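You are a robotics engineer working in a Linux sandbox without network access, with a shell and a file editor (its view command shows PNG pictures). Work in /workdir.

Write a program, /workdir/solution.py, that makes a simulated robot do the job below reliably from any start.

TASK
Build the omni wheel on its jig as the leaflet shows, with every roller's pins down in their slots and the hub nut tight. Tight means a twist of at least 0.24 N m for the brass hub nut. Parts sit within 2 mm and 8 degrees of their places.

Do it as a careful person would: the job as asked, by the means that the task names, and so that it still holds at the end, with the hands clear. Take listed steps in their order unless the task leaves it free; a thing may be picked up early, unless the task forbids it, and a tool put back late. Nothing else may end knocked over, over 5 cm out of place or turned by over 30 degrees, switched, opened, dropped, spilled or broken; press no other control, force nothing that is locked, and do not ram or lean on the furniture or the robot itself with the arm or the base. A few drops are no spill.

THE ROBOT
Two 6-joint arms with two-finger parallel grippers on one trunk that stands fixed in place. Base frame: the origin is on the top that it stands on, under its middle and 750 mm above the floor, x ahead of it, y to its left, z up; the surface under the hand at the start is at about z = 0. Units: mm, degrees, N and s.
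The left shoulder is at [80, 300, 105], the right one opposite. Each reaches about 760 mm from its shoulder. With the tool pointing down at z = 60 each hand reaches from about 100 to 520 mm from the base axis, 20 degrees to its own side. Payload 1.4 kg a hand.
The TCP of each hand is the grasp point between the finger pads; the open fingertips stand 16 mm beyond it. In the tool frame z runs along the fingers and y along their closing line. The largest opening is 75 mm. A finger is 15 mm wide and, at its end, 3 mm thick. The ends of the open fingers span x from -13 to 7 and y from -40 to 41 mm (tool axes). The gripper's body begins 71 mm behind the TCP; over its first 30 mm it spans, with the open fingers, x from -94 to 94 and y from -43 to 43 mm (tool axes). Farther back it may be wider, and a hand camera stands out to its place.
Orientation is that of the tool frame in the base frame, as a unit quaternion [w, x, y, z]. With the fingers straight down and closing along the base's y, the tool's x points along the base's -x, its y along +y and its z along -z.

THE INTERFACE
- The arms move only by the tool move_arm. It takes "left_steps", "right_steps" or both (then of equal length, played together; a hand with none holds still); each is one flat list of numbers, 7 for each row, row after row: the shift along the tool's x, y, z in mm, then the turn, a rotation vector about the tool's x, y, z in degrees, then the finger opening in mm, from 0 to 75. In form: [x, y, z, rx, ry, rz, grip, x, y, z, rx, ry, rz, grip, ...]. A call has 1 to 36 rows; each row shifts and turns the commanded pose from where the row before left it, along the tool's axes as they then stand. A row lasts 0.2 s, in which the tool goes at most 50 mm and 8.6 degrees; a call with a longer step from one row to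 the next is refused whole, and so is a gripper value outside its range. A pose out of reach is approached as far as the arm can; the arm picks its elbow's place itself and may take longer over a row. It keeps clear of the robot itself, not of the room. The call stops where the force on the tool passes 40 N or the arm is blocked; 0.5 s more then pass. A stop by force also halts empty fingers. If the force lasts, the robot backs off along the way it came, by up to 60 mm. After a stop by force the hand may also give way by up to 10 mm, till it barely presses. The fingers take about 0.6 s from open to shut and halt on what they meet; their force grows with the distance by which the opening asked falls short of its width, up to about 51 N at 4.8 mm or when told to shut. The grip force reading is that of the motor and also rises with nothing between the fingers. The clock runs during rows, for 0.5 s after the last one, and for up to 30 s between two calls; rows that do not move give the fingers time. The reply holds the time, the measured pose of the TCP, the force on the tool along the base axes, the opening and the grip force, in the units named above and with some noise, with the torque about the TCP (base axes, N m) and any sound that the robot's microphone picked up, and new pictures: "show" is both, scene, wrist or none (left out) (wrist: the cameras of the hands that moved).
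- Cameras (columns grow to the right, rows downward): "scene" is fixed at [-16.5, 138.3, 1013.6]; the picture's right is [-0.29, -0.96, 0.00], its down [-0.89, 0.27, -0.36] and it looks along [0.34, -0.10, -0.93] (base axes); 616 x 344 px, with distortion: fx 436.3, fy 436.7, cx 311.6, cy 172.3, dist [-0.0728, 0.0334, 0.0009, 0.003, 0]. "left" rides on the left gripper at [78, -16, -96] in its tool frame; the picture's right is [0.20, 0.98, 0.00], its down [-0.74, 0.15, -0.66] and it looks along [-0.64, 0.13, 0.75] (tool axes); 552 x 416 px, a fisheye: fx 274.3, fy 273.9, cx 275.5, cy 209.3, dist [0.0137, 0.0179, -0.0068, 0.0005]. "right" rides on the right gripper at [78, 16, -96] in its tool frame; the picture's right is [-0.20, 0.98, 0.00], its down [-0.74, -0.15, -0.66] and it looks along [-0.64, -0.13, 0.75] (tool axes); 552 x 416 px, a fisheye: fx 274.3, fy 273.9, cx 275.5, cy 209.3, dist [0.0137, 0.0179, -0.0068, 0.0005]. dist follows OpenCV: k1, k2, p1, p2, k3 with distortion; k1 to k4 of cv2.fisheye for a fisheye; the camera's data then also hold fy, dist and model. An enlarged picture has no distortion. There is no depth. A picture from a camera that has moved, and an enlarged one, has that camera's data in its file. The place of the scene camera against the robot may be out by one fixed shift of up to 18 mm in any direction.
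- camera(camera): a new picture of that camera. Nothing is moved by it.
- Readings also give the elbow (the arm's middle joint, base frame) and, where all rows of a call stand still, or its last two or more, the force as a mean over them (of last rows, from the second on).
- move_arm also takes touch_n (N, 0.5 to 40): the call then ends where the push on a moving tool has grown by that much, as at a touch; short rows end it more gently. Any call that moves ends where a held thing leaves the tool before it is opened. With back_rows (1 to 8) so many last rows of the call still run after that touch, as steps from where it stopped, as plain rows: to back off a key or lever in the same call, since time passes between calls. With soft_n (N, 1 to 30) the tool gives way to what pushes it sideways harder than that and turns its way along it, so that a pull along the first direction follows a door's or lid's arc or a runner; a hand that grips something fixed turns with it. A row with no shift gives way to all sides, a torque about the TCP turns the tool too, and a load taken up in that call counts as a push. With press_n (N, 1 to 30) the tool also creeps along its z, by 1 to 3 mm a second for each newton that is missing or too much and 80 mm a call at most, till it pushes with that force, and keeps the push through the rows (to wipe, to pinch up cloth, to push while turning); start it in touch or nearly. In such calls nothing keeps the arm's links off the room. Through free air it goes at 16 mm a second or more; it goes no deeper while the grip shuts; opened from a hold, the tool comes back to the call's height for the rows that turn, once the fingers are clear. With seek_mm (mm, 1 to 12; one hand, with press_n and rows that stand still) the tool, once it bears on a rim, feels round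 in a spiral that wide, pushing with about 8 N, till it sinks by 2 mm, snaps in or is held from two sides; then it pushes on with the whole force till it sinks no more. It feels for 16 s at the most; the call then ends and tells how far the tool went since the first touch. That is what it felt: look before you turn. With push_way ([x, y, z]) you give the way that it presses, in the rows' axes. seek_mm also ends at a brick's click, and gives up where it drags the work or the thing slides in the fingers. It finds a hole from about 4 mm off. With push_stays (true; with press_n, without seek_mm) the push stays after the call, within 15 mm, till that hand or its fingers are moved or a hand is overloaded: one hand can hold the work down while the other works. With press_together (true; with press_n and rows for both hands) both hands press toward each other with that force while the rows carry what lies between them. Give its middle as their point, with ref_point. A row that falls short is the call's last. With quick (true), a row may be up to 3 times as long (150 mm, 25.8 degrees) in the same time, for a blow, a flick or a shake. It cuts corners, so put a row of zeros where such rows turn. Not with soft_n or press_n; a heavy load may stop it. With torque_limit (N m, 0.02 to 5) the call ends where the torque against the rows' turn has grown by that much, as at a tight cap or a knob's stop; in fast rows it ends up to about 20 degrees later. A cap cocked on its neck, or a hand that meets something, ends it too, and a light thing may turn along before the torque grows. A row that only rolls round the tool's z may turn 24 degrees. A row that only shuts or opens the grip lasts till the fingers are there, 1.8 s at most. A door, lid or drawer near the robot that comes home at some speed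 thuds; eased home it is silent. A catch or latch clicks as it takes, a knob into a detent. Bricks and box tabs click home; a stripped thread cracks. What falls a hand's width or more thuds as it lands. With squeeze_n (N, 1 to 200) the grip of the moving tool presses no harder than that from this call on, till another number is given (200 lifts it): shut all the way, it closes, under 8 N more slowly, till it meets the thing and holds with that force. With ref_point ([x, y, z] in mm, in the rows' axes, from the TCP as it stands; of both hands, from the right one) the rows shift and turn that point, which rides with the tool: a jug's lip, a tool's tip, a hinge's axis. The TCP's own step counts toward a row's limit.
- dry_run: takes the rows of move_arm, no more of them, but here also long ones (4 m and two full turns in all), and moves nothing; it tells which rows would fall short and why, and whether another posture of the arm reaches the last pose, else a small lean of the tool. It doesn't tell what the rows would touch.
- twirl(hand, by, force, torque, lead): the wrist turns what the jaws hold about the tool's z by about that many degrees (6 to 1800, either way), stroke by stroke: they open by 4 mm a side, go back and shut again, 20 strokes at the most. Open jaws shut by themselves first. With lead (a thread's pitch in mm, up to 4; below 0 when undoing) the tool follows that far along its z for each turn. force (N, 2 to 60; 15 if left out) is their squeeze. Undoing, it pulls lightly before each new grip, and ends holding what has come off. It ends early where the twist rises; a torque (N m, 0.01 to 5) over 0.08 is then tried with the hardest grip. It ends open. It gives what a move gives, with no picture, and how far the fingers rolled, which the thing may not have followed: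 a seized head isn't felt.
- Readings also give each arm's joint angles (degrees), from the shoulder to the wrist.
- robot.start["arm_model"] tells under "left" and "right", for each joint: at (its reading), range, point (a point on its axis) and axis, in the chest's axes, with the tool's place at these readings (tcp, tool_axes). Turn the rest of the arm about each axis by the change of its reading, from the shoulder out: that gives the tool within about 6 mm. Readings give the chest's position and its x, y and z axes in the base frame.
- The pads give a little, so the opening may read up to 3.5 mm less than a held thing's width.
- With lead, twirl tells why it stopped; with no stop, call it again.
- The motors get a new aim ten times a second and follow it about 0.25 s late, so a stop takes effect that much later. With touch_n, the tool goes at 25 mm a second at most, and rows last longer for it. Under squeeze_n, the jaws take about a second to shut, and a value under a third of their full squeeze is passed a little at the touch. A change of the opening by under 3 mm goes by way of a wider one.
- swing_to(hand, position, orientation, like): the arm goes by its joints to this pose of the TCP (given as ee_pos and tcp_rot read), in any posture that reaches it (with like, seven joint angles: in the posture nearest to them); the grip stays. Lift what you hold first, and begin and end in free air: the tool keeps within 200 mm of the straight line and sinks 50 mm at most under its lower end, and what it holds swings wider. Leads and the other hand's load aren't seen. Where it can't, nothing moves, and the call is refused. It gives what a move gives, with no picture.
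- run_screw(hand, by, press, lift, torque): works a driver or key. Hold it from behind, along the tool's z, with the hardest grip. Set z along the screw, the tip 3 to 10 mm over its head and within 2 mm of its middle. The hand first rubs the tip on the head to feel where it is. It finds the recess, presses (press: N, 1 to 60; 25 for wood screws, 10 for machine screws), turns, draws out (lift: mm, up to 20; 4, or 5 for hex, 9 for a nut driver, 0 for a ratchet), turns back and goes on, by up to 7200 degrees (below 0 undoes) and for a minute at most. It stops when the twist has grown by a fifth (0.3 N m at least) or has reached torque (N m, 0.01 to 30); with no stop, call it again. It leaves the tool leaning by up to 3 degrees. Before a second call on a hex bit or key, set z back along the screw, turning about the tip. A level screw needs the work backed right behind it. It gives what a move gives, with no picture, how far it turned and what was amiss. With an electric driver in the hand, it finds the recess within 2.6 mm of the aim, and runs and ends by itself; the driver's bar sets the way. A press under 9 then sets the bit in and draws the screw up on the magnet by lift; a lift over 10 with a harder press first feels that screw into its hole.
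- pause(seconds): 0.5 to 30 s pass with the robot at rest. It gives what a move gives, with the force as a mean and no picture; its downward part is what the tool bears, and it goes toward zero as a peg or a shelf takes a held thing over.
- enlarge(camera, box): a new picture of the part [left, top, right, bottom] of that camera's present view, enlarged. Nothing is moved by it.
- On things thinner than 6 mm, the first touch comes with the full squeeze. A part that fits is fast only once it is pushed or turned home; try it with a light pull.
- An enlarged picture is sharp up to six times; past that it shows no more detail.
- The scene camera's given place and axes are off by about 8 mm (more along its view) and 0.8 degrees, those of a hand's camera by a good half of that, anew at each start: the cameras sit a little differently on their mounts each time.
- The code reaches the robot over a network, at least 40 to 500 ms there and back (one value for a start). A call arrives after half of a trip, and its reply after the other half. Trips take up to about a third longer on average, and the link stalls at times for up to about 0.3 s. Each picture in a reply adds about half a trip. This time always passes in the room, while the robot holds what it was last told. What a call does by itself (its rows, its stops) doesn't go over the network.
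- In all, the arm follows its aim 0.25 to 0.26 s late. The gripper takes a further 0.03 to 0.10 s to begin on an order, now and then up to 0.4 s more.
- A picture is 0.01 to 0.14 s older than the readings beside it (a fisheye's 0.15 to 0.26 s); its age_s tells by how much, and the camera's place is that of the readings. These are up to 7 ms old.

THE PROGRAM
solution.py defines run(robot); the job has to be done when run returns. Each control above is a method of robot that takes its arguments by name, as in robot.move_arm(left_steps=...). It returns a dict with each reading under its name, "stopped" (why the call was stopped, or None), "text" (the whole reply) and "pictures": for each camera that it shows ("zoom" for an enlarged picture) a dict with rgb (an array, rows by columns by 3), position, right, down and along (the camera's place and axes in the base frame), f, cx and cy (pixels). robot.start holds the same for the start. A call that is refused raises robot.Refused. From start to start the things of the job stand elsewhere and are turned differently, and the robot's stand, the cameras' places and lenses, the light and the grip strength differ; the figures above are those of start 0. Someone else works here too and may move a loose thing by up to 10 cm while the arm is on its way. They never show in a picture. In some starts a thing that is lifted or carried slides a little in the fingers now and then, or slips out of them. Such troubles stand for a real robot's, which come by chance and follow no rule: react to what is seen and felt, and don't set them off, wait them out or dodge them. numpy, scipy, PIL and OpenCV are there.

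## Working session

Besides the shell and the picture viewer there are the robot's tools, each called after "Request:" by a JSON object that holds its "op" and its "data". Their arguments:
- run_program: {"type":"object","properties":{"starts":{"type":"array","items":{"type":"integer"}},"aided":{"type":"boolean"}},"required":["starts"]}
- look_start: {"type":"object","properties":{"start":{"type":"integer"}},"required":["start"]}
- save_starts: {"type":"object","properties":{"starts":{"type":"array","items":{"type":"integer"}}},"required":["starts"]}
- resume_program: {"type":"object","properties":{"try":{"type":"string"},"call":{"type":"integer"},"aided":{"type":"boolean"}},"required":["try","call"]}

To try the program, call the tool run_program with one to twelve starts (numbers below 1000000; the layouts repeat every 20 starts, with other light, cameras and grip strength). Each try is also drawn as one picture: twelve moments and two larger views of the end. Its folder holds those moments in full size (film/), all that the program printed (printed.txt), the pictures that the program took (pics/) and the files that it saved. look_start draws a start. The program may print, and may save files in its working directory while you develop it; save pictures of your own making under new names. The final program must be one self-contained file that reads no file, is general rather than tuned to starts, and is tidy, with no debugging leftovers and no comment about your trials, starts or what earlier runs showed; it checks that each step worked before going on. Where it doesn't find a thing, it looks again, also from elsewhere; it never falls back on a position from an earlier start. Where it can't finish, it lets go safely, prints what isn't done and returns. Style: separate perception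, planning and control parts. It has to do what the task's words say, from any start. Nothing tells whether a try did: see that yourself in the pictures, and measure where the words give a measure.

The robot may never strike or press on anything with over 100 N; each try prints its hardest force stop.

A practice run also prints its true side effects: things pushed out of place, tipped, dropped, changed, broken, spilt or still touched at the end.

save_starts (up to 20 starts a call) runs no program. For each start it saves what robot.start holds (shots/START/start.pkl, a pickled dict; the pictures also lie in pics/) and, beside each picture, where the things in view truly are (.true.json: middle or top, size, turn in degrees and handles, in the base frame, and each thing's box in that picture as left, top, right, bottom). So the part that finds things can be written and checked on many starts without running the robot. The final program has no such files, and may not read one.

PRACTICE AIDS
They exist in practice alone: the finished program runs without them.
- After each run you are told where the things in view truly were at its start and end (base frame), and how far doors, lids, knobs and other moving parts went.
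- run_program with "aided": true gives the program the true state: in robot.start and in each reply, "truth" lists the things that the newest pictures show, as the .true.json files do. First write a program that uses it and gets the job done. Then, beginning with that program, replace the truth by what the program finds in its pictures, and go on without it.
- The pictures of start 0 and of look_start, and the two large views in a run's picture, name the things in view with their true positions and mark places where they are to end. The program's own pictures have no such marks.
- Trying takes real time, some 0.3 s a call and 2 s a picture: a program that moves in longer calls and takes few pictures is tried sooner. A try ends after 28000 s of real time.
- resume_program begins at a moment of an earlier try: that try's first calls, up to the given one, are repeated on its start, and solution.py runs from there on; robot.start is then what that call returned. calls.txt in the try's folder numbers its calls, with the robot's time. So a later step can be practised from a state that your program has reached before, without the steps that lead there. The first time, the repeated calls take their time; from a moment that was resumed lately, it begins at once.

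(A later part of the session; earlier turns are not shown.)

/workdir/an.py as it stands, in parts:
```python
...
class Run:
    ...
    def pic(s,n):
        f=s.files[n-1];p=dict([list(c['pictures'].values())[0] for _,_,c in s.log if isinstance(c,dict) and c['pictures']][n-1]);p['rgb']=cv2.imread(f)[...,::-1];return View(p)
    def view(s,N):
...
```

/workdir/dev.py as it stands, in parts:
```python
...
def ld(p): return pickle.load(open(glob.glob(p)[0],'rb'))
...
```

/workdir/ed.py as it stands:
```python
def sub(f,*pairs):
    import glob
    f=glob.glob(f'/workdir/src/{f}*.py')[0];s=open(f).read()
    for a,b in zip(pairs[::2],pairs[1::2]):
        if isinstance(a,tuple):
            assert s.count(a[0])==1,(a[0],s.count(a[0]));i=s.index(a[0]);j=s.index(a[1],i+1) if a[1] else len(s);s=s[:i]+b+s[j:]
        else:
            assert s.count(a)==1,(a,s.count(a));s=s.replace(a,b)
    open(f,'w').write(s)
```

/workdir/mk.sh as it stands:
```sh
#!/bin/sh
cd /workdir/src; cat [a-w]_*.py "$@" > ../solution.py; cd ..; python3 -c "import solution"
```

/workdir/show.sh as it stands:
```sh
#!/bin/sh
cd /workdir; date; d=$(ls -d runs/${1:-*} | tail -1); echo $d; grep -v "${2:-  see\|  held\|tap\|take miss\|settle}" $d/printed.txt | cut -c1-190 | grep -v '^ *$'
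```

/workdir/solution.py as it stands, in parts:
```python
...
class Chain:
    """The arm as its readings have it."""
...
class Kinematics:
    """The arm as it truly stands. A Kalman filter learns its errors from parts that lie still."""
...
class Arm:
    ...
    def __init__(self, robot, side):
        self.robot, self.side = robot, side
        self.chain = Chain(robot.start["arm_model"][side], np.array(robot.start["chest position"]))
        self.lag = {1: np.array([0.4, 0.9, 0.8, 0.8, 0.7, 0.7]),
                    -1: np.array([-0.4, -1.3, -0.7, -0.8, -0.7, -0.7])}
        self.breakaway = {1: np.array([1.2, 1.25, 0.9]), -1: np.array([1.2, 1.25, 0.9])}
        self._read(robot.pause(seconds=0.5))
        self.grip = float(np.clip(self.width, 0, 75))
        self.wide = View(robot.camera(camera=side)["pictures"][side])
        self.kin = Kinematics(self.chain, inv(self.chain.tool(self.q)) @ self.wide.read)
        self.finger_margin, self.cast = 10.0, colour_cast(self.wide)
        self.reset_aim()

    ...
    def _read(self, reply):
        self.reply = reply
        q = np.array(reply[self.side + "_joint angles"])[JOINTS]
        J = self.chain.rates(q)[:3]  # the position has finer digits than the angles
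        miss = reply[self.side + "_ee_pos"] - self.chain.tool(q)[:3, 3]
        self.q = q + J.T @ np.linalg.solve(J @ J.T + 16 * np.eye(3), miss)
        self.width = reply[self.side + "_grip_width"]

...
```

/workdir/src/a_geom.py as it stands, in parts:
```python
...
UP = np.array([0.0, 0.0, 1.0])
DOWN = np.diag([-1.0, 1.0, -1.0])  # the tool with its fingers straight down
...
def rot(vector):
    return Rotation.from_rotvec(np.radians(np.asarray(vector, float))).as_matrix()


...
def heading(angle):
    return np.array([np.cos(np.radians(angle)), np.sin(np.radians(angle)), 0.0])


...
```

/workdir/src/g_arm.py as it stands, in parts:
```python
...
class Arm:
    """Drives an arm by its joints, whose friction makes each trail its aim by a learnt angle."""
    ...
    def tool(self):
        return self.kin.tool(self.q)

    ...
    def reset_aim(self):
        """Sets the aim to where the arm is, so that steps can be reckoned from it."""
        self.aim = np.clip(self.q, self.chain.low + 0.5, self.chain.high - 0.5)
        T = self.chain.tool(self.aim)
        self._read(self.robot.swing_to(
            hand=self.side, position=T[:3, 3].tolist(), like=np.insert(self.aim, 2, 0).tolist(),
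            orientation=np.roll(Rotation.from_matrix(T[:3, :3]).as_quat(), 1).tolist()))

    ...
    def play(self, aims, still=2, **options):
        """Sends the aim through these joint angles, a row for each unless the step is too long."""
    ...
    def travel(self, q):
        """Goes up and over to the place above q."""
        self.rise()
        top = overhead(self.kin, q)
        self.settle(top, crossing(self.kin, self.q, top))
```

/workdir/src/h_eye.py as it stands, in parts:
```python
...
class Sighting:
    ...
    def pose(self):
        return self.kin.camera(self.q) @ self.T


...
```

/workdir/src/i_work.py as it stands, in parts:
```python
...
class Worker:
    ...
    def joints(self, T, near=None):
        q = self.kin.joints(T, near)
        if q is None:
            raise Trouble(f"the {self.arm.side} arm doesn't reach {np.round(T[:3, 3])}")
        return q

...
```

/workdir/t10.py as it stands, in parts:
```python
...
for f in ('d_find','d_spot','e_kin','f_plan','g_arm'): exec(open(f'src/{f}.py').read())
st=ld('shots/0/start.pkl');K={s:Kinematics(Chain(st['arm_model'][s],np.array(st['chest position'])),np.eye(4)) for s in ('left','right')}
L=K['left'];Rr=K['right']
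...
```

Request:
{"op": "run_program", "data": {"starts": [0], "aided": true}}

```text
start 0: the program ran to its end; ended at 285 s after 131 calls; force stops 0; side effects: omni roller4 is still touched; picture: runs/011_start0/film.png
truly, at the start (base frame, mm): steel wheel jig middle [292.0, 58.0, 13.0], turned -4.0 degrees; grey hub plate middle [244.0, 321.0, 34.0], turned -94.0 degrees; blue middle plate middle [306.0, 449.0, 15.0], turned -80.0 degrees; white cover plate middle [386.0, 315.0, 11.0], turned -104.0 degrees; red roller middle [253.0, -103.0, 14.0], turned -177.0 degrees; red roller middle [257.0, -184.0, 14.0], turned -177.0 degrees; red roller middle [261.0, -266.0, 14.0], turned -177.0 degrees; red roller middle [315.0, -100.0, 14.0], turned -177.0 degrees; red roller middle [319.0, -182.0, 14.0], turned -177.0 degrees; red roller middle [323.0, -263.0, 14.0], turned -177.0 degrees; red roller middle [377.0, -97.0, 14.0], turned -177.0 degrees; red roller middle [381.0, -179.0, 14.0], turned -177.0 degrees; red roller middle [385.0, -261.0, 14.0], turned -177.0 degrees; red roller middle [439.0, -94.0, 14.0], turned -177.0 degrees; red roller middle [443.0, -176.0, 14.0], turned -177.0 degrees; red roller middle [447.0, -258.0, 14.0], turned -177.0 degrees
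truly, at the end (base frame, mm): steel wheel jig middle [292.0, 58.0, 13.0], turned -4.0 degrees; grey hub plate middle [292.0, 58.0, 46.0], turned 179.0 degrees; blue middle plate middle [306.0, 449.0, 15.0], turned -80.0 degrees; white cover plate middle [386.0, 315.0, 11.0], turned -104.0 degrees; red roller middle [253.0, -103.0, 14.0], turned -177.0 degrees; red roller middle [257.0, -184.0, 14.0], turned -177.0 degrees; red roller middle [261.0, -266.0, 14.0], turned -177.0 degrees; red roller middle [315.0, -100.0, 14.0], turned -177.0 degrees; red roller middle [294.0, 107.0, 48.0], turned 101.0 degrees; red roller middle [323.0, -263.0, 14.0], turned -177.0 degrees; red roller middle [377.0, -97.0, 14.0], turned -177.0 degrees; red roller middle [381.0, -179.0, 14.0], turned -177.0 degrees; red roller middle [385.0, -261.0, 14.0], turned -177.0 degrees; red roller middle [439.0, -94.0, 14.0], turned -177.0 degrees; red roller middle [443.0, -176.0, 14.0], turned -177.0 degrees; red roller middle [447.0, -258.0, 14.0], turned -177.0 degrees
```

```bash
cd /workdir && ./show.sh | tail -n +17 | head -130
```

```text
[c62 p26 t137] LOWERED the grey hub plate 0.7 [-0.02  0.49  0.7 ]
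[c69 p28 t148] PLACED [0.08 0.17 0.66]
[c78 p32 t183] state [ 0.01  0.53  0.96  1.9  -2.36 -0.45 -0.03  0.08 -0.03 -0.28 -0.95 -0.51  1.33  0.11  0.22  0.17  0.11 -0.02] {1: array([0.31, 1.28, 0.15, 0.92, 0.81, 0.61]), -1: array(
[c89 p37 t214] gripped 18.6 14.8 [-0.16  0.   11.12]
[c93 p38 t225] line up [0.55 1.3  0.41] dz 80.85 tilt 6.67
[c95 p39 t229] line up [-2.59 -0.11  0.02] dz -1.33 tilt 0.09
[c101 p40 t238] line up [ 1.9  -0.02  0.01] dz 1.07 tilt 1.36
[c105 p41 t243] line up [-0.37 -0.43  0.03] dz 4.02 tilt 0.68
[c107 p42 t247] line up [-3.07  2.55 -0.05] dz 3.03 tilt 0.17
[c109 p43 t250] line up [ 2.45  3.55 -0.93] dz -0.8 tilt 0.93
[c111 p44 t254] line up [-0.05 -0.98  0.87] dz -2.55 tilt 0.9
[c113 p45 t257] line up [-0.28  0.72  0.2 ] dz 3.01 tilt 0.24
[c115 p46 t260] line up [-1.12  0.41 -0.4 ] dz 0.44 tilt 0.52
[c121 p47 t269] line up [ 1.67 -1.1   0.01] dz 4.01 tilt 0.56
[c123 p48 t272] line up [-1.52  2.2  -0.2 ] dz -1.67 tilt 0.28
[c129 p49 t281] line up [-0.24 -1.17 -2.28] dz -7.71 tilt 2.51
Traceback (most recent call last):
  File "solution.py", line 1582, in run
    try: _run(_R)
         ~~~~^^^^
  File "solution.py", line 1549, in run
    plate(HUB,hub);rollers(0);plate(MIDDLE,L.find(MIDDLE));plate(COVER,L.find(COVER))
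                   ~~~~~~~^^^
  File "solution.py", line 1543, in rollers
    R.take(ROLLER,seen,seat);R.put_in(seat);R.let_go(26)
                             ~~~~~~~~^^^^^^
  File "solution.py", line 1503, in put_in
    tool = self.line_up(seat, tool)
  File "solution.py", line 1483, in line_up
    raise Trouble(f"{NAMES[shape]} doesn't line up")
<run_path>.Trouble: a roller doesn't line up
```

```bash
cd /workdir && ./show.sh '011*' zzz | grep settle | cut -c1-170; ./show.sh '011*' settle | sed -n '/c78 p32.*state/,/c123/p' | cut -c1-150;  python3 an.py 011* 34 37 38 39 40 41
```

```text
[c8 p2 t13]     settle right 20 [ 0.09  0.01  0.14 -0.18 -0.09  0.2 ] [ 0.31  0.89  0.66 -0.62  0.79  0.5 ] [-0.7   0.38 -0.69]
[c13 p4 t24]     settle right 24 [-0.01  0.35 -0.18 -0.01 -0.1  -0.2 ] [ 0.36  0.55  0.9  -0.68  0.85  0.79] [ 0.94 -0.17 -0.79]
[c15 p4 t32]     settle left 20 [ 0.12  0.19  0.35 -0.47  0.    0.3 ] [ 0.28  0.71  0.45 -0.33  0.7   0.4 ] [-0.51 -0.8  -2.33]
[c20 p6 t43]     settle left 24 [ 0.   -0.31  0.35 -0.01 -0.09 -0.1 ] [ 0.33  1.1   0.24 -0.5   0.79  0.62] [-1.42 -0.58 -0.19]
[c23 p8 t51]     settle left 10 [ 0.18  0.25 -0.45  0.27  0.24  0.55] [ 0.15  0.72  0.83 -0.78  0.51  0.03] [ 0.54 -0.29  1.27]
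[c25 p9 t57]     settle left 10 [-0.14 -0.01 -0.28  0.24 -0.01 -0.24] [ 0.36  0.83  0.93 -0.91  0.62  0.49] [0.06 0.67 1.23]
[c27 p10 t64]     settle left 10 [ 0.17 -0.21  0.24 -0.16  0.    0.05] [ 0.13  1.03  0.58 -0.65  0.61  0.34] [-0.17 -0.71 -0.43]
[c30 p11 t74]     settle left 18 [ 0.    0.02 -0.27  0.01 -0.07 -0.37] [ 0.2   0.93  0.95 -0.73  0.69  0.74] [ 0.76 -0.61  0.88]
[c33 p13 t81]     settle left 8 [-0.08 -0.37  0.2   0.   -0.05 -0.02] [ 0.28  1.31  0.64 -0.73  0.71  0.61] [-0.27  0.98  1.37]
[c36 p15 t89]     settle left 12 [ 0.11  0.26 -0.14 -0.06  0.25  0.26] [ 0.13  0.9   0.86 -0.66  0.44  0.34] [ 0.6  -0.73 -1.13]
[c39 p17 t96]     settle left 15 [-0.24  0.29 -0.39  0.33 -0.23 -0.05] [ 0.42  0.71  1.2  -1.02  0.77  0.49] [0.34 0.16 0.96]
[c41 p18 t100]     settle left 4 [ 0.01  0.49 -0.06  0.18 -0.04 -0.1 ] [ 0.31  0.34  1.1  -1.07  0.72  0.57] [-0.75 -0.22 -0.9 ]
[c43 p19 t103]     settle left 0 [ 0.16 -0.48  0.38  0.06  0.18  0.  ] [ 0.16  1.02  0.69 -1.06  0.52  0.53] [-1.91 -0.29 -0.04]
[c45 p20 t106]     settle left 0 [-0.35 -0.09  0.17 -0.12 -0.1  -0.35] [ 0.58  0.91  0.67 -0.91  0.69  0.88] [-0.55  0.9  -0.44]
[c51 p21 t121]     settle left 17 [ 0.14 -0.21  0.71 -0.83 -0.07  0.26] [ 0.3   1.09  0.03 -0.13  0.72  0.49] [-0.46 -1.29 -2.11]
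[c53 p22 t125]     settle left 3 [ 0.36  0.43 -0.31 -0.05 -0.19  0.17] [-0.01  0.57  0.63 -0.42  0.89  0.41] [-1.13 -2.89 -1.22]
[c55 p23 t128]     settle left 0 [ 0.05 -0.02  0.26 -0.48 -0.01  0.01] [0.09 0.76 0.24 0.04 0.82 0.48] [ 0.26 -0.77 -1.2 ]
[c67 p26 t148]     settle left 1 [-0.14 -0.13 -0.56  0.84 -0.08 -0.01] [ 0.25  0.89  0.91 -0.98  0.9   0.49] [-0.58  1.51  3.29]
[c70 p28 t155]     settle left 18 [-0.1  -0.47  0.3   0.01  0.07 -0.32] [ 0.29  1.31  0.39 -0.66  0.8   0.81] [-1.66  0.49  0.94]
[c71 p28 t161]     settle right 20 [-0.   -0.51  0.21  0.14  0.1   0.1 ] [ 0.36  1.2   0.61 -0.82  0.71  0.61] [-0.55 -1.39  2.83]
[c73 p29 t169]     settle right 12 [ 0.21  0.58 -1.19  0.67  0.29  0.08] [ 0.14  0.41  1.89 -1.44  0.46  0.57] [-0.05  1.22  0.61]
[c75 p30 t176]     settle right 12 [ 0.04 -0.85  1.84 -0.98 -0.14  0.22] [ 0.19  1.49 -0.54 -0.2   0.71  0.38] [-1.47 -0.78 -1.41]
[c77 p31 t183]     settle right 12 [-0.18 -0.22  0.9  -0.04 -0.24 -0.23] [ 0.38  1.37 -0.21 -0.54  0.9   0.7 ] [-0.26 -2.7  -2.38]
[c79 p32 t191]     settle right 12 [ 0.14  0.62 -0.73  0.19 -0.1  -0.02] [ 0.17  0.66  0.88 -0.75  0.9   0.63] [ 1.5   2.   -0.55]
[c82 p34 t201]     settle right 12 [-0.15  0.08  0.14 -0.22 -0.02  0.03] [ 0.38  0.83  0.46 -0.45  0.89  0.58] [ 0.62 -0.39 -1.  ]
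[c84 p35 t205]     settle right 5 [-0.19 -0.06 -0.26  0.33 -0.   -0.14] [ 0.51  0.93  0.77 -0.87  0.88  0.74] [ 0.6  -0.72  1.38]
[c86 p36 t208]     settle right 0 [ 0.11 -0.09 -0.24 -0.   -0.1  -0.11] [ 0.32  0.99  0.91 -0.74  0.98  0.79] [0.98 1.62 1.2 ]
[c92 p37 t225]     settle right 21 [ 0.25 -0.52  0.73 -0.03  0.44  0.21] [ 0.12  1.47  0.08 -0.71  0.51  0.54] [-1.92 -1.38  0.36]
[c94 p38 t229]     settle right 3 [-0.21  0.59 -0.97  0.33 -0.21 -0.37] [ 0.42  0.67  1.34 -1.05  0.89  1.  ] [ 1.77  0.5  -0.47]
[c106 p41 t247]     settle right 0 [-0.08  0.12 -0.84  0.41  0.22 -0.15] [ 0.42  0.79  1.79 -1.33  0.59  0.99] [1.66 0.16 2.45]
[c108 p42 t250]     settle right 0 [ 0.07 -0.46  1.2  -0.11 -0.15 -0.06] [ 0.32  1.3   0.26 -1.05  0.82  0.99] [-2.6  -2.41 -1.14]
[c110 p43 t254]     settle right 0 [ 0.11 -0.24  0.88 -0.96  0.07 -0.02] [ 0.24  1.35 -0.02 -0.14  0.69  0.99] [ 0.05  1.24 -2.06]
[c112 p44 t257]     settle right 2 [-0.06 -0.3  -0.09 -0.   -0.19 -0.14] [ 0.35  1.56  0.42 -0.52  0.91  1.12] [0.23 0.46 2.84]
[c114 p45 t260]     settle right 0 [ 0.    0.53 -1.18  0.74  0.31  0.37] [ 0.32  0.91  1.56 -1.26  0.52  0.7 ] [1.03 0.26 0.6 ]
[c122 p47 t272]     settle right 0 [-0.04  0.14  0.34 -0.18 -0.11 -0.15] [ 0.36  0.98  0.64 -0.79  0.76  1.  ] [-0.28 -0.57 -2.42]
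[c130 p49 t285]     settle right 2 [ 0.07 -0.67  0.5  -0.16  0.09  0.27] [ 0.27  1.71  0.28 -0.7   0.62  0.67] [-0.61 -0.01  3.13]
[c78 p32 t183] state [ 0.01  0.53  0.96  1.9  -2.36 -0.45 -0.03  0.08 -0.03 -0.28 -0.95 -0.51  1.33  0.11  0.22  0.17  0.11 -0.02] {1: array([0.31, 1.
[c81 p34 t191]   see a roller 1.0 182 [ 304.05 -175.03   12.76] d [-0.49 -0.17 -1.24] tilt 0.2 yaw 93.68
[c83 p35 t201]   see a roller 0.97 215 [ 303.55 -175.52   11.48] d [-0.5  -0.49 -1.28] tilt 0.4 yaw 93.62
[c83 p35 t201] take miss [  -0.04   -1.11 -112.02]
[c85 p36 t205]   see a roller 0.97 212 [ 302.68 -175.87   12.45] d [-0.87 -0.35  0.97] tilt 0.64 yaw 93.64
[c85 p36 t205] take miss [  0.47  -1.44 -22.41]
[c87 p37 t208]   see a roller 0.98 212 [ 302.54 -175.62   13.03] d [-0.13  0.26  0.58] tilt 0.63 yaw 93.62
[c87 p37 t208] take miss [-1.29 -1.21 -0.62]
[c89 p37 t214] gripped 18.6 14.8 [-0.16  0.   11.12]
[c93 p38 t225]   held 0.98 116 [-1.02 -0.13 10.83] [-57.3    0.08   0.32] d [-0.86 -0.13 -0.28] w 18.6
[c93 p38 t225]   see wheel 0.85 1336 [272.87  66.    -0.  ] d [ 0.01  0.44 -0.36] tilt 0.35 yaw 57.45
[c93 p38 t225] line up [0.55 1.3  0.41] dz 80.85 tilt 6.67
[c95 p39 t229]   held 0.97 114 [-1.09 -0.17 10.95] [-57.3    0.02   0.29] d [-0.07 -0.05  0.12] w 18.6
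[c95 p39 t229]   see wheel 0.83 894 [271.61  64.65   0.76] d [-0.69 -0.17  0.74] tilt 0.2 yaw 57.68
[c95 p39 t229] line up [-2.59 -0.11  0.02] dz -1.33 tilt 0.09
[c96 p39 t231]     tap [ 0.3 -0.5  0. ] [-0.14 -0.09 -0.23  1.04 -0.39  0.01] [ 1.2  -1.25  0.  ]
[c97 p39 t233]     tap [-0.5 -0.5  0. ] [-0.05  0.01  0.   -0.4  -0.42  0.  ] [-1.2  -1.38  0.  ]
[c98 p39 t234]     tap [-0.16 -0.41  0.  ] [-0.06 -0.03 -0.02 -0.1  -0.38 -0.1 ] [-1.31 -1.47  0.  ]
[c99 p39 t236]     tap [-0.06 -0.21  0.  ] [ 0.03 -0.03  0.07 -0.22 -0.11  0.1 ] [-1.37 -1.5   0.  ]
[c100 p39 t238]     tap [ 0.12 -0.    0.  ] [-0.07  0.    0.03  0.35 -0.01 -0.11] [0.9 0.  0. ]
[c101 p40 t238]   held 0.98 115 [-1.03 -0.14 10.83] [-57.3    0.05   0.28] d [ 0.07  0.03 -0.12] w 18.6
[c101 p40 t238]   see wheel 0.82 897 [272.87  63.57   0.88] d [ 1.6  -1.28  0.5 ] tilt 0.2 yaw 57.42
[c101 p40 t238] line up [ 1.9  -0.02  0.01] dz 1.07 tilt 1.36
[c102 p40 t240]     tap [-0.2  0.5  0. ] [-0.05 -0.02 -0.31 -0.11  0.62 -0.  ] [-1.2   1.25  0.  ]
[c103 p40 t242]     tap [ 0.13 -0.21  0.  ] [ 0.02  0.   -0.3   0.2  -0.21  0.  ] [ 0.65 -1.62  0.  ]
[c104 p40 t243]     tap [0.14 0.06 0.  ] [ 0.01 -0.04 -0.09  0.17  0.1   0.01] [0.58 1.12 0.  ]
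[c105 p41 t243]   held 0.97 115 [-1.06 -0.17 10.9 ] [-57.3    0.06   0.34] d [-0.04 -0.03  0.07] w 18.6
[c105 p41 t243]   see wheel 0.82 908 [272.6   63.21   0.9 ] d [-0.27 -0.36  0.02] tilt 0.21 yaw 57.41
[c105 p41 t243] line up [-0.37 -0.43  0.03] dz 4.02 tilt 0.68
[c107 p42 t247]   held 0.97 116 [-1.05 -0.16 10.93] [-57.3    0.12   0.41] d [0.02 0.01 0.03] w 18.6
[c107 p42 t247]   see wheel 0.84 916 [271.33  64.9    0.25] d [-1.26  1.69 -0.65] tilt 0.13 yaw 57.56
[c107 p42 t247] line up [-3.07  2.55 -0.05] dz 3.03 tilt 0.17
[c109 p43 t250]   held 0.89 107 [-0.98 -0.34 10.68] [-57.29  -0.83  -0.17] d [ 0.06 -0.17 -0.25] w 18.6
[c109 p43 t250]   see wheel 0.83 859 [271.25  64.93   0.13] d [-0.09  0.04 -0.12] tilt 0.14 yaw 57.64
[c109 p43 t250] line up [ 2.45  3.55 -0.93] dz -0.8 tilt 0.93
[c111 p44 t254]   held 0.98 116 [-1.08 -0.21 10.91] [-57.3   -0.12   0.18] d [-0.1   0.13  0.23] w 18.6
[c111 p44 t254]   see wheel 0.84 902 [271.46  64.83   0.43] d [ 0.22 -0.1   0.29] tilt 0.08 yaw 57.61
[c111 p44 t254] line up [-0.05 -0.98  0.87] dz -2.55 tilt 0.9
[c113 p45 t257]   held 0.93 113 [-1.08 -0.18 10.94] [-57.3    0.05   0.31] d [0.   0.03 0.03] w 18.6
[c113 p45 t257]   see wheel 0.82 901 [271.27  64.94   0.22] d [-0.19  0.1  -0.21] tilt 0.1 yaw 57.64
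[c113 p45 t257] line up [-0.28  0.72  0.2 ] dz 3.01 tilt 0.24
[c115 p46 t260]   held 0.93 111 [-1.05 -0.17 10.93] [-57.3    0.03   0.29] d [ 0.03  0.01 -0.02] w 18.6
[c115 p46 t260]   see wheel 0.81 879 [271.09  64.7    0.45] d [-0.18 -0.23  0.23] tilt 0.16 yaw 57.63
[c115 p46 t260] line up [-1.12  0.41 -0.4 ] dz 0.44 tilt 0.52
[c116 p46 t263]     tap [ 0.04 -0.38  0.  ] [-0.11 -0.14 -0.39  0.27 -0.49  0.  ] [ 0.55 -1.62  0.  ]
[c117 p46 t264]     tap [ 0.05 -0.18  0.  ] [-0.1   0.04 -0.2   0.04 -0.2  -0.01] [ 0.3 -1.5  0. ]
[c118 p46 t266]     tap [ 0.06 -0.31 -0.5 ] [-0.02 -0.03  0.04  0.   -0.19 -0.5 ] [ 0.31 -1.47 -0.9 ]
[c119 p46 t268]     tap [ 0.05 -0.16  0.  ] [-0.07  0.03 -0.05 -0.01 -0.12  0.  ] [ 0.38 -1.61  0.  ]
[c120 p46 t269]     tap [ 0.1  -0.23  0.  ] [ 0.   -0.05  0.11 -0.02 -0.2   0.  ] [ 0.45 -1.66  0.  ]
[c121 p47 t269]   held 0.95 113 [-1.06 -0.17 10.93] [-57.3    0.     0.34] d [-0.01  0.    0.01] w 18.6
[c121 p47 t269]   see wheel 0.84 917 [272.72  63.81   0.86] d [ 1.62 -0.9   0.41] tilt 0.22 yaw 57.39
[c121 p47 t269] line up [ 1.67 -1.1   0.01] dz 4.01 tilt 0.56
[c123 p48 t272]   held 0.91 110 [-1.06 -0.22 10.91] [-57.3   -0.12   0.29] d [ 0.   -0.04 -0.02] w 18.6
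```

View /workdir/v/a.png

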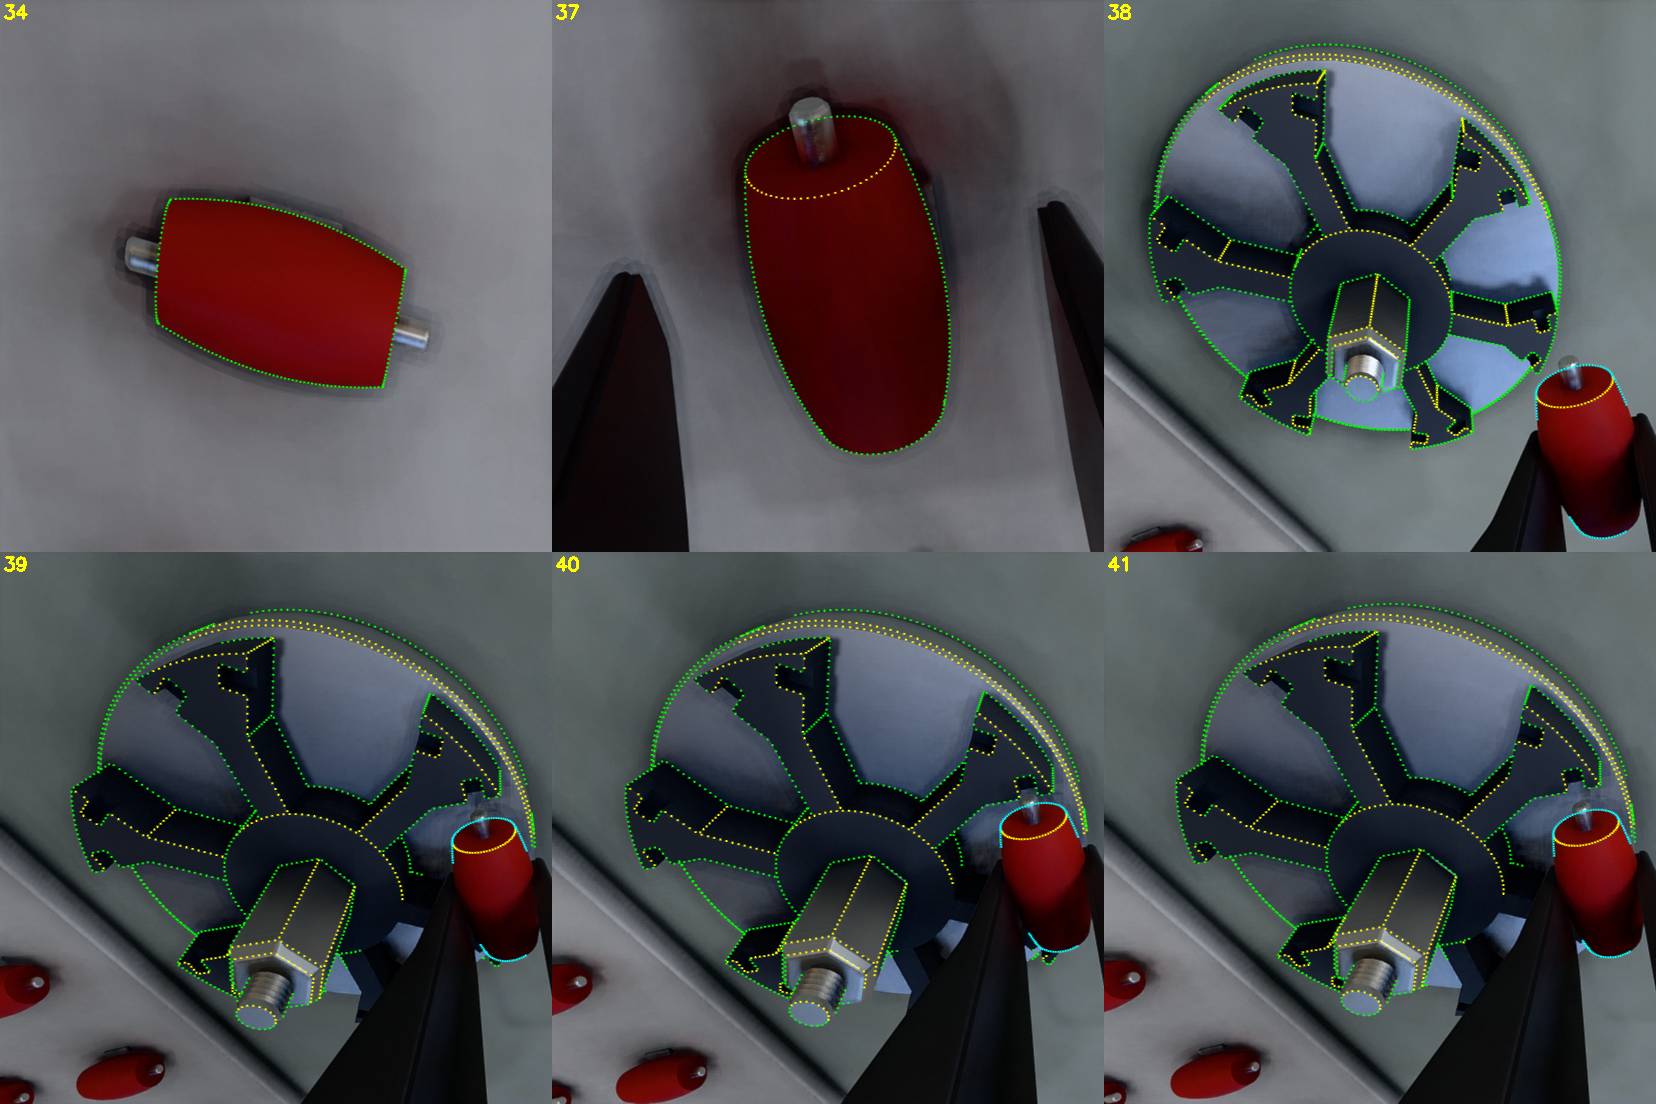

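```bash
cd /workdir && cat > src/x6.py <<'E'
def run(robot):
    a=Arm(robot,'right');rng=np.random.default_rng(0);U=Arm.RUN_UP;ch=a.chain
    V={'cur':[1,1,2/3,1/3,0],'slow':[.5,1,1,1,*np.linspace(1,0,11)],'big':[1,2,2,2,*np.linspace(2,0,7)],'ease':[.7,1.4,1.4,1.4,1,.7,.5,.35,.22,.12,.05,0],'bang':[.4,.8,.8,.8,.8,0],
       'dith':[.7,.7,-.6,-.6,.5,.5,-.43,-.43,.37,.37,-.32,-.32,.27,.27,-.22,-.22,.18,.18,-.14,-.14,0],'buzz':[.8*(-1)**k*(1-k/20) for k in range(21)],'swing':[.5,1,1]}
    for r,yaw in ((470,40),):
        T0=pose(ch.foot+r*heading(60)+80*UP,rot([0,0,60+yaw])@DOWN);a.travel(a.kin.joints(T0))
        for nm,ks in V.items():
            E=[];Q=[]
            for i in range(9):
                q=a.kin.joints(pose(rng.normal(0,1.5,3))@T0)
                a.play([q-U*k for k in ks])
                if nm=='swing': a.q=q;a.reset_aim()
                E.append((a.tool-ch.tool(q))[:3,3]@rot([0,0,60]));Q.append(q-a.q)
            print(r,nm,np.std(E[1:],0),np.mean(Q[1:],0),np.std(Q[1:],0))
E
./mk.sh x6.py z_dev.py
```

```text
(no output)
```

Request:
{"op": "run_program", "data": {"starts": [0], "aided": true}}

```text
start 0: the program ran to its end; ended at 4 s after 4 calls; force stops 0; side effects: none; picture: runs/012_start0/film.png
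truly, at the start (base frame, mm): steel wheel jig middle [292.0, 58.0, 13.0], turned -4.0 degrees; grey hub plate middle [244.0, 321.0, 34.0], turned -94.0 degrees; blue middle plate middle [306.0, 449.0, 15.0], turned -80.0 degrees; white cover plate middle [386.0, 315.0, 11.0], turned -104.0 degrees; red roller middle [253.0, -103.0, 14.0], turned -177.0 degrees; red roller middle [257.0, -184.0, 14.0], turned -177.0 degrees; red roller middle [261.0, -266.0, 14.0], turned -177.0 degrees; red roller middle [315.0, -100.0, 14.0], turned -177.0 degrees; red roller middle [319.0, -182.0, 14.0], turned -177.0 degrees; red roller middle [323.0, -263.0, 14.0], turned -177.0 degrees; red roller middle [377.0, -97.0, 14.0], turned -177.0 degrees; red roller middle [381.0, -179.0, 14.0], turned -177.0 degrees; red roller middle [385.0, -261.0, 14.0], turned -177.0 degrees; red roller middle [439.0, -94.0, 14.0], turned -177.0 degrees; red roller middle [443.0, -176.0, 14.0], turned -177.0 degrees; red roller middle [447.0, -258.0, 14.0], turned -177.0 degrees
truly, at the end (base frame, mm): steel wheel jig middle [292.0, 58.0, 13.0], turned -4.0 degrees; grey hub plate middle [244.0, 321.0, 34.0], turned -94.0 degrees; blue middle plate middle [306.0, 449.0, 15.0], turned -80.0 degrees; white cover plate middle [386.0, 315.0, 11.0], turned -104.0 degrees; red roller middle [253.0, -103.0, 14.0], turned -177.0 degrees; red roller middle [257.0, -184.0, 14.0], turned -177.0 degrees; red roller middle [261.0, -266.0, 14.0], turned -177.0 degrees; red roller middle [315.0, -100.0, 14.0], turned -177.0 degrees; red roller middle [319.0, -182.0, 14.0], turned -177.0 degrees; red roller middle [323.0, -263.0, 14.0], turned -177.0 degrees; red roller middle [377.0, -97.0, 14.0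], turned -177.0 degrees; red roller middle [381.0, -179.0, 14.0], turned -177.0 degrees; red roller middle [385.0, -261.0, 14.0], turned -177.0 degrees; red roller middle [439.0, -94.0, 14.0], turned -177.0 degrees; red roller middle [443.0, -176.0, 14.0], turned -177.0 degrees; red roller middle [447.0, -258.0, 14.0], turned -177.0 degrees
```

```bash
cd /workdir && ./show.sh
```

```text
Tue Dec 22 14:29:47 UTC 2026
runs/012_start0
Traceback (most recent call last):
  File "solution.py", line 1567, in run
    try: _run(_R)
         ~~~~^^^^
  File "solution.py", line 1531, in run
    T0=pose(ch.foot+r*heading(60)+80*UP,rot([0,0,60+yaw])@DOWN);a.travel(a.kin.joints(T0))
                                                                ~~~~~~~~^^^^^^^^^^^^^^^^^^
  File "solution.py", line 1179, in travel
    top = overhead(self.kin, q)
  File "solution.py", line 920, in overhead
    T = kin.tool(q)
  File "solution.py", line 743, in tool
    T, points, axes = self.chain.links(q)
                      ~~~~~~~~~~~~~~~~^^^
  File "solution.py", line 713, in links
    for point, axis, R in zip(self.points, self.axes, rot(self.axes * (q - self.home)[:, None])):
                                                                       ~~^~~~~~~~~~~
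TypeError: unsupported operand type(s) for -: 'NoneType' and 'float'
```

```bash
cd /workdir && sed -i 's/((470,40),)/((450,40),)/' src/x6.py && ./mk.sh x6.py z_dev.py
```

```text
(no output)
```

Request:
{"op": "run_program", "data": {"starts": [0], "aided": true}}

```text
start 0: the program ran to its end; ended at 4 s after 4 calls; force stops 0; side effects: none; picture: runs/013_start0/film.png
truly, at the start (base frame, mm): steel wheel jig middle [292.0, 58.0, 13.0], turned -4.0 degrees; grey hub plate middle [244.0, 321.0, 34.0], turned -94.0 degrees; blue middle plate middle [306.0, 449.0, 15.0], turned -80.0 degrees; white cover plate middle [386.0, 315.0, 11.0], turned -104.0 degrees; red roller middle [253.0, -103.0, 14.0], turned -177.0 degrees; red roller middle [257.0, -184.0, 14.0], turned -177.0 degrees; red roller middle [261.0, -266.0, 14.0], turned -177.0 degrees; red roller middle [315.0, -100.0, 14.0], turned -177.0 degrees; red roller middle [319.0, -182.0, 14.0], turned -177.0 degrees; red roller middle [323.0, -263.0, 14.0], turned -177.0 degrees; red roller middle [377.0, -97.0, 14.0], turned -177.0 degrees; red roller middle [381.0, -179.0, 14.0], turned -177.0 degrees; red roller middle [385.0, -261.0, 14.0], turned -177.0 degrees; red roller middle [439.0, -94.0, 14.0], turned -177.0 degrees; red roller middle [443.0, -176.0, 14.0], turned -177.0 degrees; red roller middle [447.0, -258.0, 14.0], turned -177.0 degrees
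truly, at the end (base frame, mm): steel wheel jig middle [292.0, 58.0, 13.0], turned -4.0 degrees; grey hub plate middle [244.0, 321.0, 34.0], turned -94.0 degrees; blue middle plate middle [306.0, 449.0, 15.0], turned -80.0 degrees; white cover plate middle [386.0, 315.0, 11.0], turned -104.0 degrees; red roller middle [253.0, -103.0, 14.0], turned -177.0 degrees; red roller middle [257.0, -184.0, 14.0], turned -177.0 degrees; red roller middle [261.0, -266.0, 14.0], turned -177.0 degrees; red roller middle [315.0, -100.0, 14.0], turned -177.0 degrees; red roller middle [319.0, -182.0, 14.0], turned -177.0 degrees; red roller middle [323.0, -263.0, 14.0], turned -177.0 degrees; red roller middle [377.0, -97.0, 14.0], turned -177.0 degrees; red roller middle [381.0, -179.0, 14.0], turned -177.0 degrees; red roller middle [385.0, -261.0, 14.0], turned -177.0 degrees; red roller middle [439.0, -94.0, 14.0], turned -177.0 degrees; red roller middle [443.0, -176.0, 14.0], turned -177.0 degrees; red roller middle [447.0, -258.0, 14.0], turned -177.0 degrees
```

```bash
cd /workdir && ./show.sh
```

```text
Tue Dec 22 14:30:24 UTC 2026
runs/013_start0
Traceback (most recent call last):
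  File "solution.py", line 1567, in run
    try: _run(_R)
         ~~~~^^^^
  File "solution.py", line 1531, in run
    T0=pose(ch.foot+r*heading(60)+80*UP,rot([0,0,60+yaw])@DOWN);a.travel(a.kin.joints(T0))
                                                                ~~~~~~~~^^^^^^^^^^^^^^^^^^
  File "solution.py", line 1179, in travel
    top = overhead(self.kin, q)
  File "solution.py", line 920, in overhead
    T = kin.tool(q)
  File "solution.py", line 743, in tool
    T, points, axes = self.chain.links(q)
                      ~~~~~~~~~~~~~~~~^^^
  File "solution.py", line 713, in links
    for point, axis, R in zip(self.points, self.axes, rot(self.axes * (q - self.home)[:, None])):
                                                                       ~~^~~~~~~~~~~
TypeError: unsupported operand type(s) for -: 'NoneType' and 'float'
```

```bash
cd /workdir && python3 - <<'E'
from an import *
r=Run('011*');N=[N for N in r.notes if N['n']==44][0];print(N['q'])
E
python3 - <<'E'
from ed import sub
sub('x6',"T0=pose(ch.foot+r*heading(60)+80*UP,rot([0,0,60+yaw])@DOWN)","T0=ch.tool(np.array([-55,50,45,78,90,40.]))")
E
./mk.sh x6.py z_dev.py; cat > fake.py <<'E'
from dev import *
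import solution as S
class Fake:
    class Refused(Exception): pass
    def __init__(s):
        s.start=dict(ld('shots/0/start.pkl'),replay=1);s.K={d:S.Kinematics(S.Chain(s.start['arm_model'][d],np.array(s.start['chest position'])),np.eye(4)) for d in ('left','right')};s.q={d:k.chain.home for d,k in s.K.items()}
    def rep(s,p={}):
        r=dict(stopped=None,text='t:',pictures=p)
        for d,q in s.q.items(): r.update({d+'_joint angles':np.insert(q,2,0),d+'_ee_pos':s.K[d].tool(q)[:3,3],d+'_grip_width':75})
        return r
    def pause(s,**k): return s.rep()
    def swing_to(s,hand,like,**k): s.q[hand]=np.array(like)[S.JOINTS];return s.rep()
    def camera(s,camera): return s.rep({camera:s.start['pictures'][camera]})
    def move_arm(s,**k):
        for d in s.q:
            for r in np.reshape(k.get(d+'_steps',[]),(-1,7)): s.q[d]=s.K[d].joints(s.K[d].tool(s.q[d])@S.pose(r[:3],S.rot(r[3:6])),s.q[d]);s.low=min(getattr(s,'low',999),s.K[d].tool(s.q[d])[2,3])
        return s.rep()
f=Fake();S.run(f);print('lowest',f.low)
E
python3 fake.py | cut -c1-150
```

```text
[57.59 55.4  38.02 82.52 91.2  59.6 ]
[c6 p1 t0]     settle right 16 [ 0.4   0.87  0.85 -0.83  0.7   0.7 ] [ 0.    0.03 -0.05  0.03 -0.    0.  ] [  2.32  -0.45 -10.65]
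450 cur [0.02 0.05 0.03] [ 0.    0.07 -0.15  0.08  0.    0.  ] [0.   0.02 0.05 0.03 0.   0.  ]
450 slow [0.02 0.04 0.03] [ 0.    0.16 -0.33  0.18  0.    0.  ] [0.   0.02 0.04 0.02 0.   0.  ]
450 big [0.05 0.1  0.08] [ 0.    0.31 -0.66  0.35  0.   -0.  ] [0.   0.05 0.1  0.05 0.   0.  ]
450 ease [0.04 0.09 0.03] [-0.    0.48 -1.01  0.53 -0.01  0.  ] [0.   0.05 0.1  0.05 0.   0.  ]
450 bang [0.01 0.03 0.02] [-0.    0.58 -1.2   0.63 -0.01  0.  ] [0.   0.02 0.03 0.02 0.   0.  ]
450 dith [0.1  0.24 0.14] [ 0.    0.85 -1.77  0.93 -0.01  0.01] [0.   0.11 0.23 0.12 0.   0.  ]
450 buzz [0.23 0.55 0.32] [ 0.01  1.65 -3.43  1.8  -0.01  0.01] [0.   0.25 0.53 0.28 0.   0.  ]
450 swing [0. 0. 0.] [0. 0. 0. 0. 0. 0.] [0. 0. 0. 0. 0. 0.]
                                                                                                                                                      
lowest 25.665584487692655
```

```bash
cd /workdir && sed -i 's/\[-55,50,45,78,90,40.\]/[57,50,40,78,90,59.]/' src/x6.py && ./mk.sh x6.py z_dev.py && python3 fake.py | tail -1
```

```text
lowest 47.60421967898898
```

Request:
{"op": "run_program", "data": {"starts": [0], "aided": true}}

```text
start 0: the program ran to its end; ended at 336 s after 95 calls; force stops 0; side effects: none; picture: runs/014_start0/film.png
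truly, at the start (base frame, mm): steel wheel jig middle [292.0, 58.0, 13.0], turned -4.0 degrees; grey hub plate middle [244.0, 321.0, 34.0], turned -94.0 degrees; blue middle plate middle [306.0, 449.0, 15.0], turned -80.0 degrees; white cover plate middle [386.0, 315.0, 11.0], turned -104.0 degrees; red roller middle [253.0, -103.0, 14.0], turned -177.0 degrees; red roller middle [257.0, -184.0, 14.0], turned -177.0 degrees; red roller middle [261.0, -266.0, 14.0], turned -177.0 degrees; red roller middle [315.0, -100.0, 14.0], turned -177.0 degrees; red roller middle [319.0, -182.0, 14.0], turned -177.0 degrees; red roller middle [323.0, -263.0, 14.0], turned -177.0 degrees; red roller middle [377.0, -97.0, 14.0], turned -177.0 degrees; red roller middle [381.0, -179.0, 14.0], turned -177.0 degrees; red roller middle [385.0, -261.0, 14.0], turned -177.0 degrees; red roller middle [439.0, -94.0, 14.0], turned -177.0 degrees; red roller middle [443.0, -176.0, 14.0], turned -177.0 degrees; red roller middle [447.0, -258.0, 14.0], turned -177.0 degrees
truly, at the end (base frame, mm): steel wheel jig middle [292.0, 58.0, 13.0], turned -4.0 degrees; grey hub plate middle [244.0, 321.0, 34.0], turned -94.0 degrees; blue middle plate middle [306.0, 449.0, 15.0], turned -80.0 degrees; white cover plate middle [386.0, 315.0, 11.0], turned -104.0 degrees; red roller middle [253.0, -103.0, 14.0], turned -177.0 degrees; red roller middle [257.0, -184.0, 14.0], turned -177.0 degrees; red roller middle [315.0, -100.0, 14.0], turned -177.0 degrees; red roller middle [319.0, -182.0, 14.0], turned -177.0 degrees; red roller middle [323.0, -263.0, 14.0], turned -177.0 degrees; red roller middle [377.0, -97.0, 14.0], turned -177.0 degrees; red roller middle [381.0, -179.0, 14.0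], turned -177.0 degrees; red roller middle [385.0, -261.0, 14.0], turned -177.0 degrees; red roller middle [439.0, -94.0, 14.0], turned -177.0 degrees; red roller middle [443.0, -176.0, 14.0], turned -177.0 degrees; red roller middle [447.0, -258.0, 14.0], turned -177.0 degrees; brass hub nut middle [398.0, 189.0, 7.0], turned 138.0 degrees
```

```bash
cd /workdir && ./show.sh
```

```text
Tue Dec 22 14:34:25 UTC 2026
runs/014_start0
450 cur [0.88 0.73 2.43] [ 0.34  1.29  0.24 -0.59  0.81  0.82] [0.09 0.52 0.74 0.43 0.14 0.11]
450 slow [0.71 0.55 2.85] [ 0.36  1.2   0.44 -0.69  0.7   0.72] [0.08 0.49 0.51 0.35 0.11 0.11]
450 big [0.76 0.47 1.56] [ 0.25  0.88  1.05 -1.04  0.77  0.76] [0.07 0.47 0.77 0.5  0.08 0.15]
450 ease [0.57 0.51 1.85] [ 0.33  0.88  0.62 -0.68  0.8   0.74] [0.06 0.32 0.39 0.29 0.12 0.07]
450 bang [0.75 0.92 2.58] [ 0.22  0.52  1.45 -1.09  0.81  0.69] [0.11 0.55 0.67 0.41 0.08 0.14]
450 dith [1.4  0.43 4.32] [-0.02 -0.79  1.28 -0.51  0.01  0.01] [0.06 0.33 0.89 0.4  0.05 0.1 ]
450 buzz [1.47 0.31 4.6 ] [-0.05 -0.81  0.62 -0.4   0.01 -0.16] [0.05 0.27 0.63 0.24 0.06 0.07]
450 swing [0.76 0.3  0.66] [ 0.38  1.51  0.67 -1.13  1.05  1.05] [0.05 0.25 0.41 0.17 0.07 0.07]
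```

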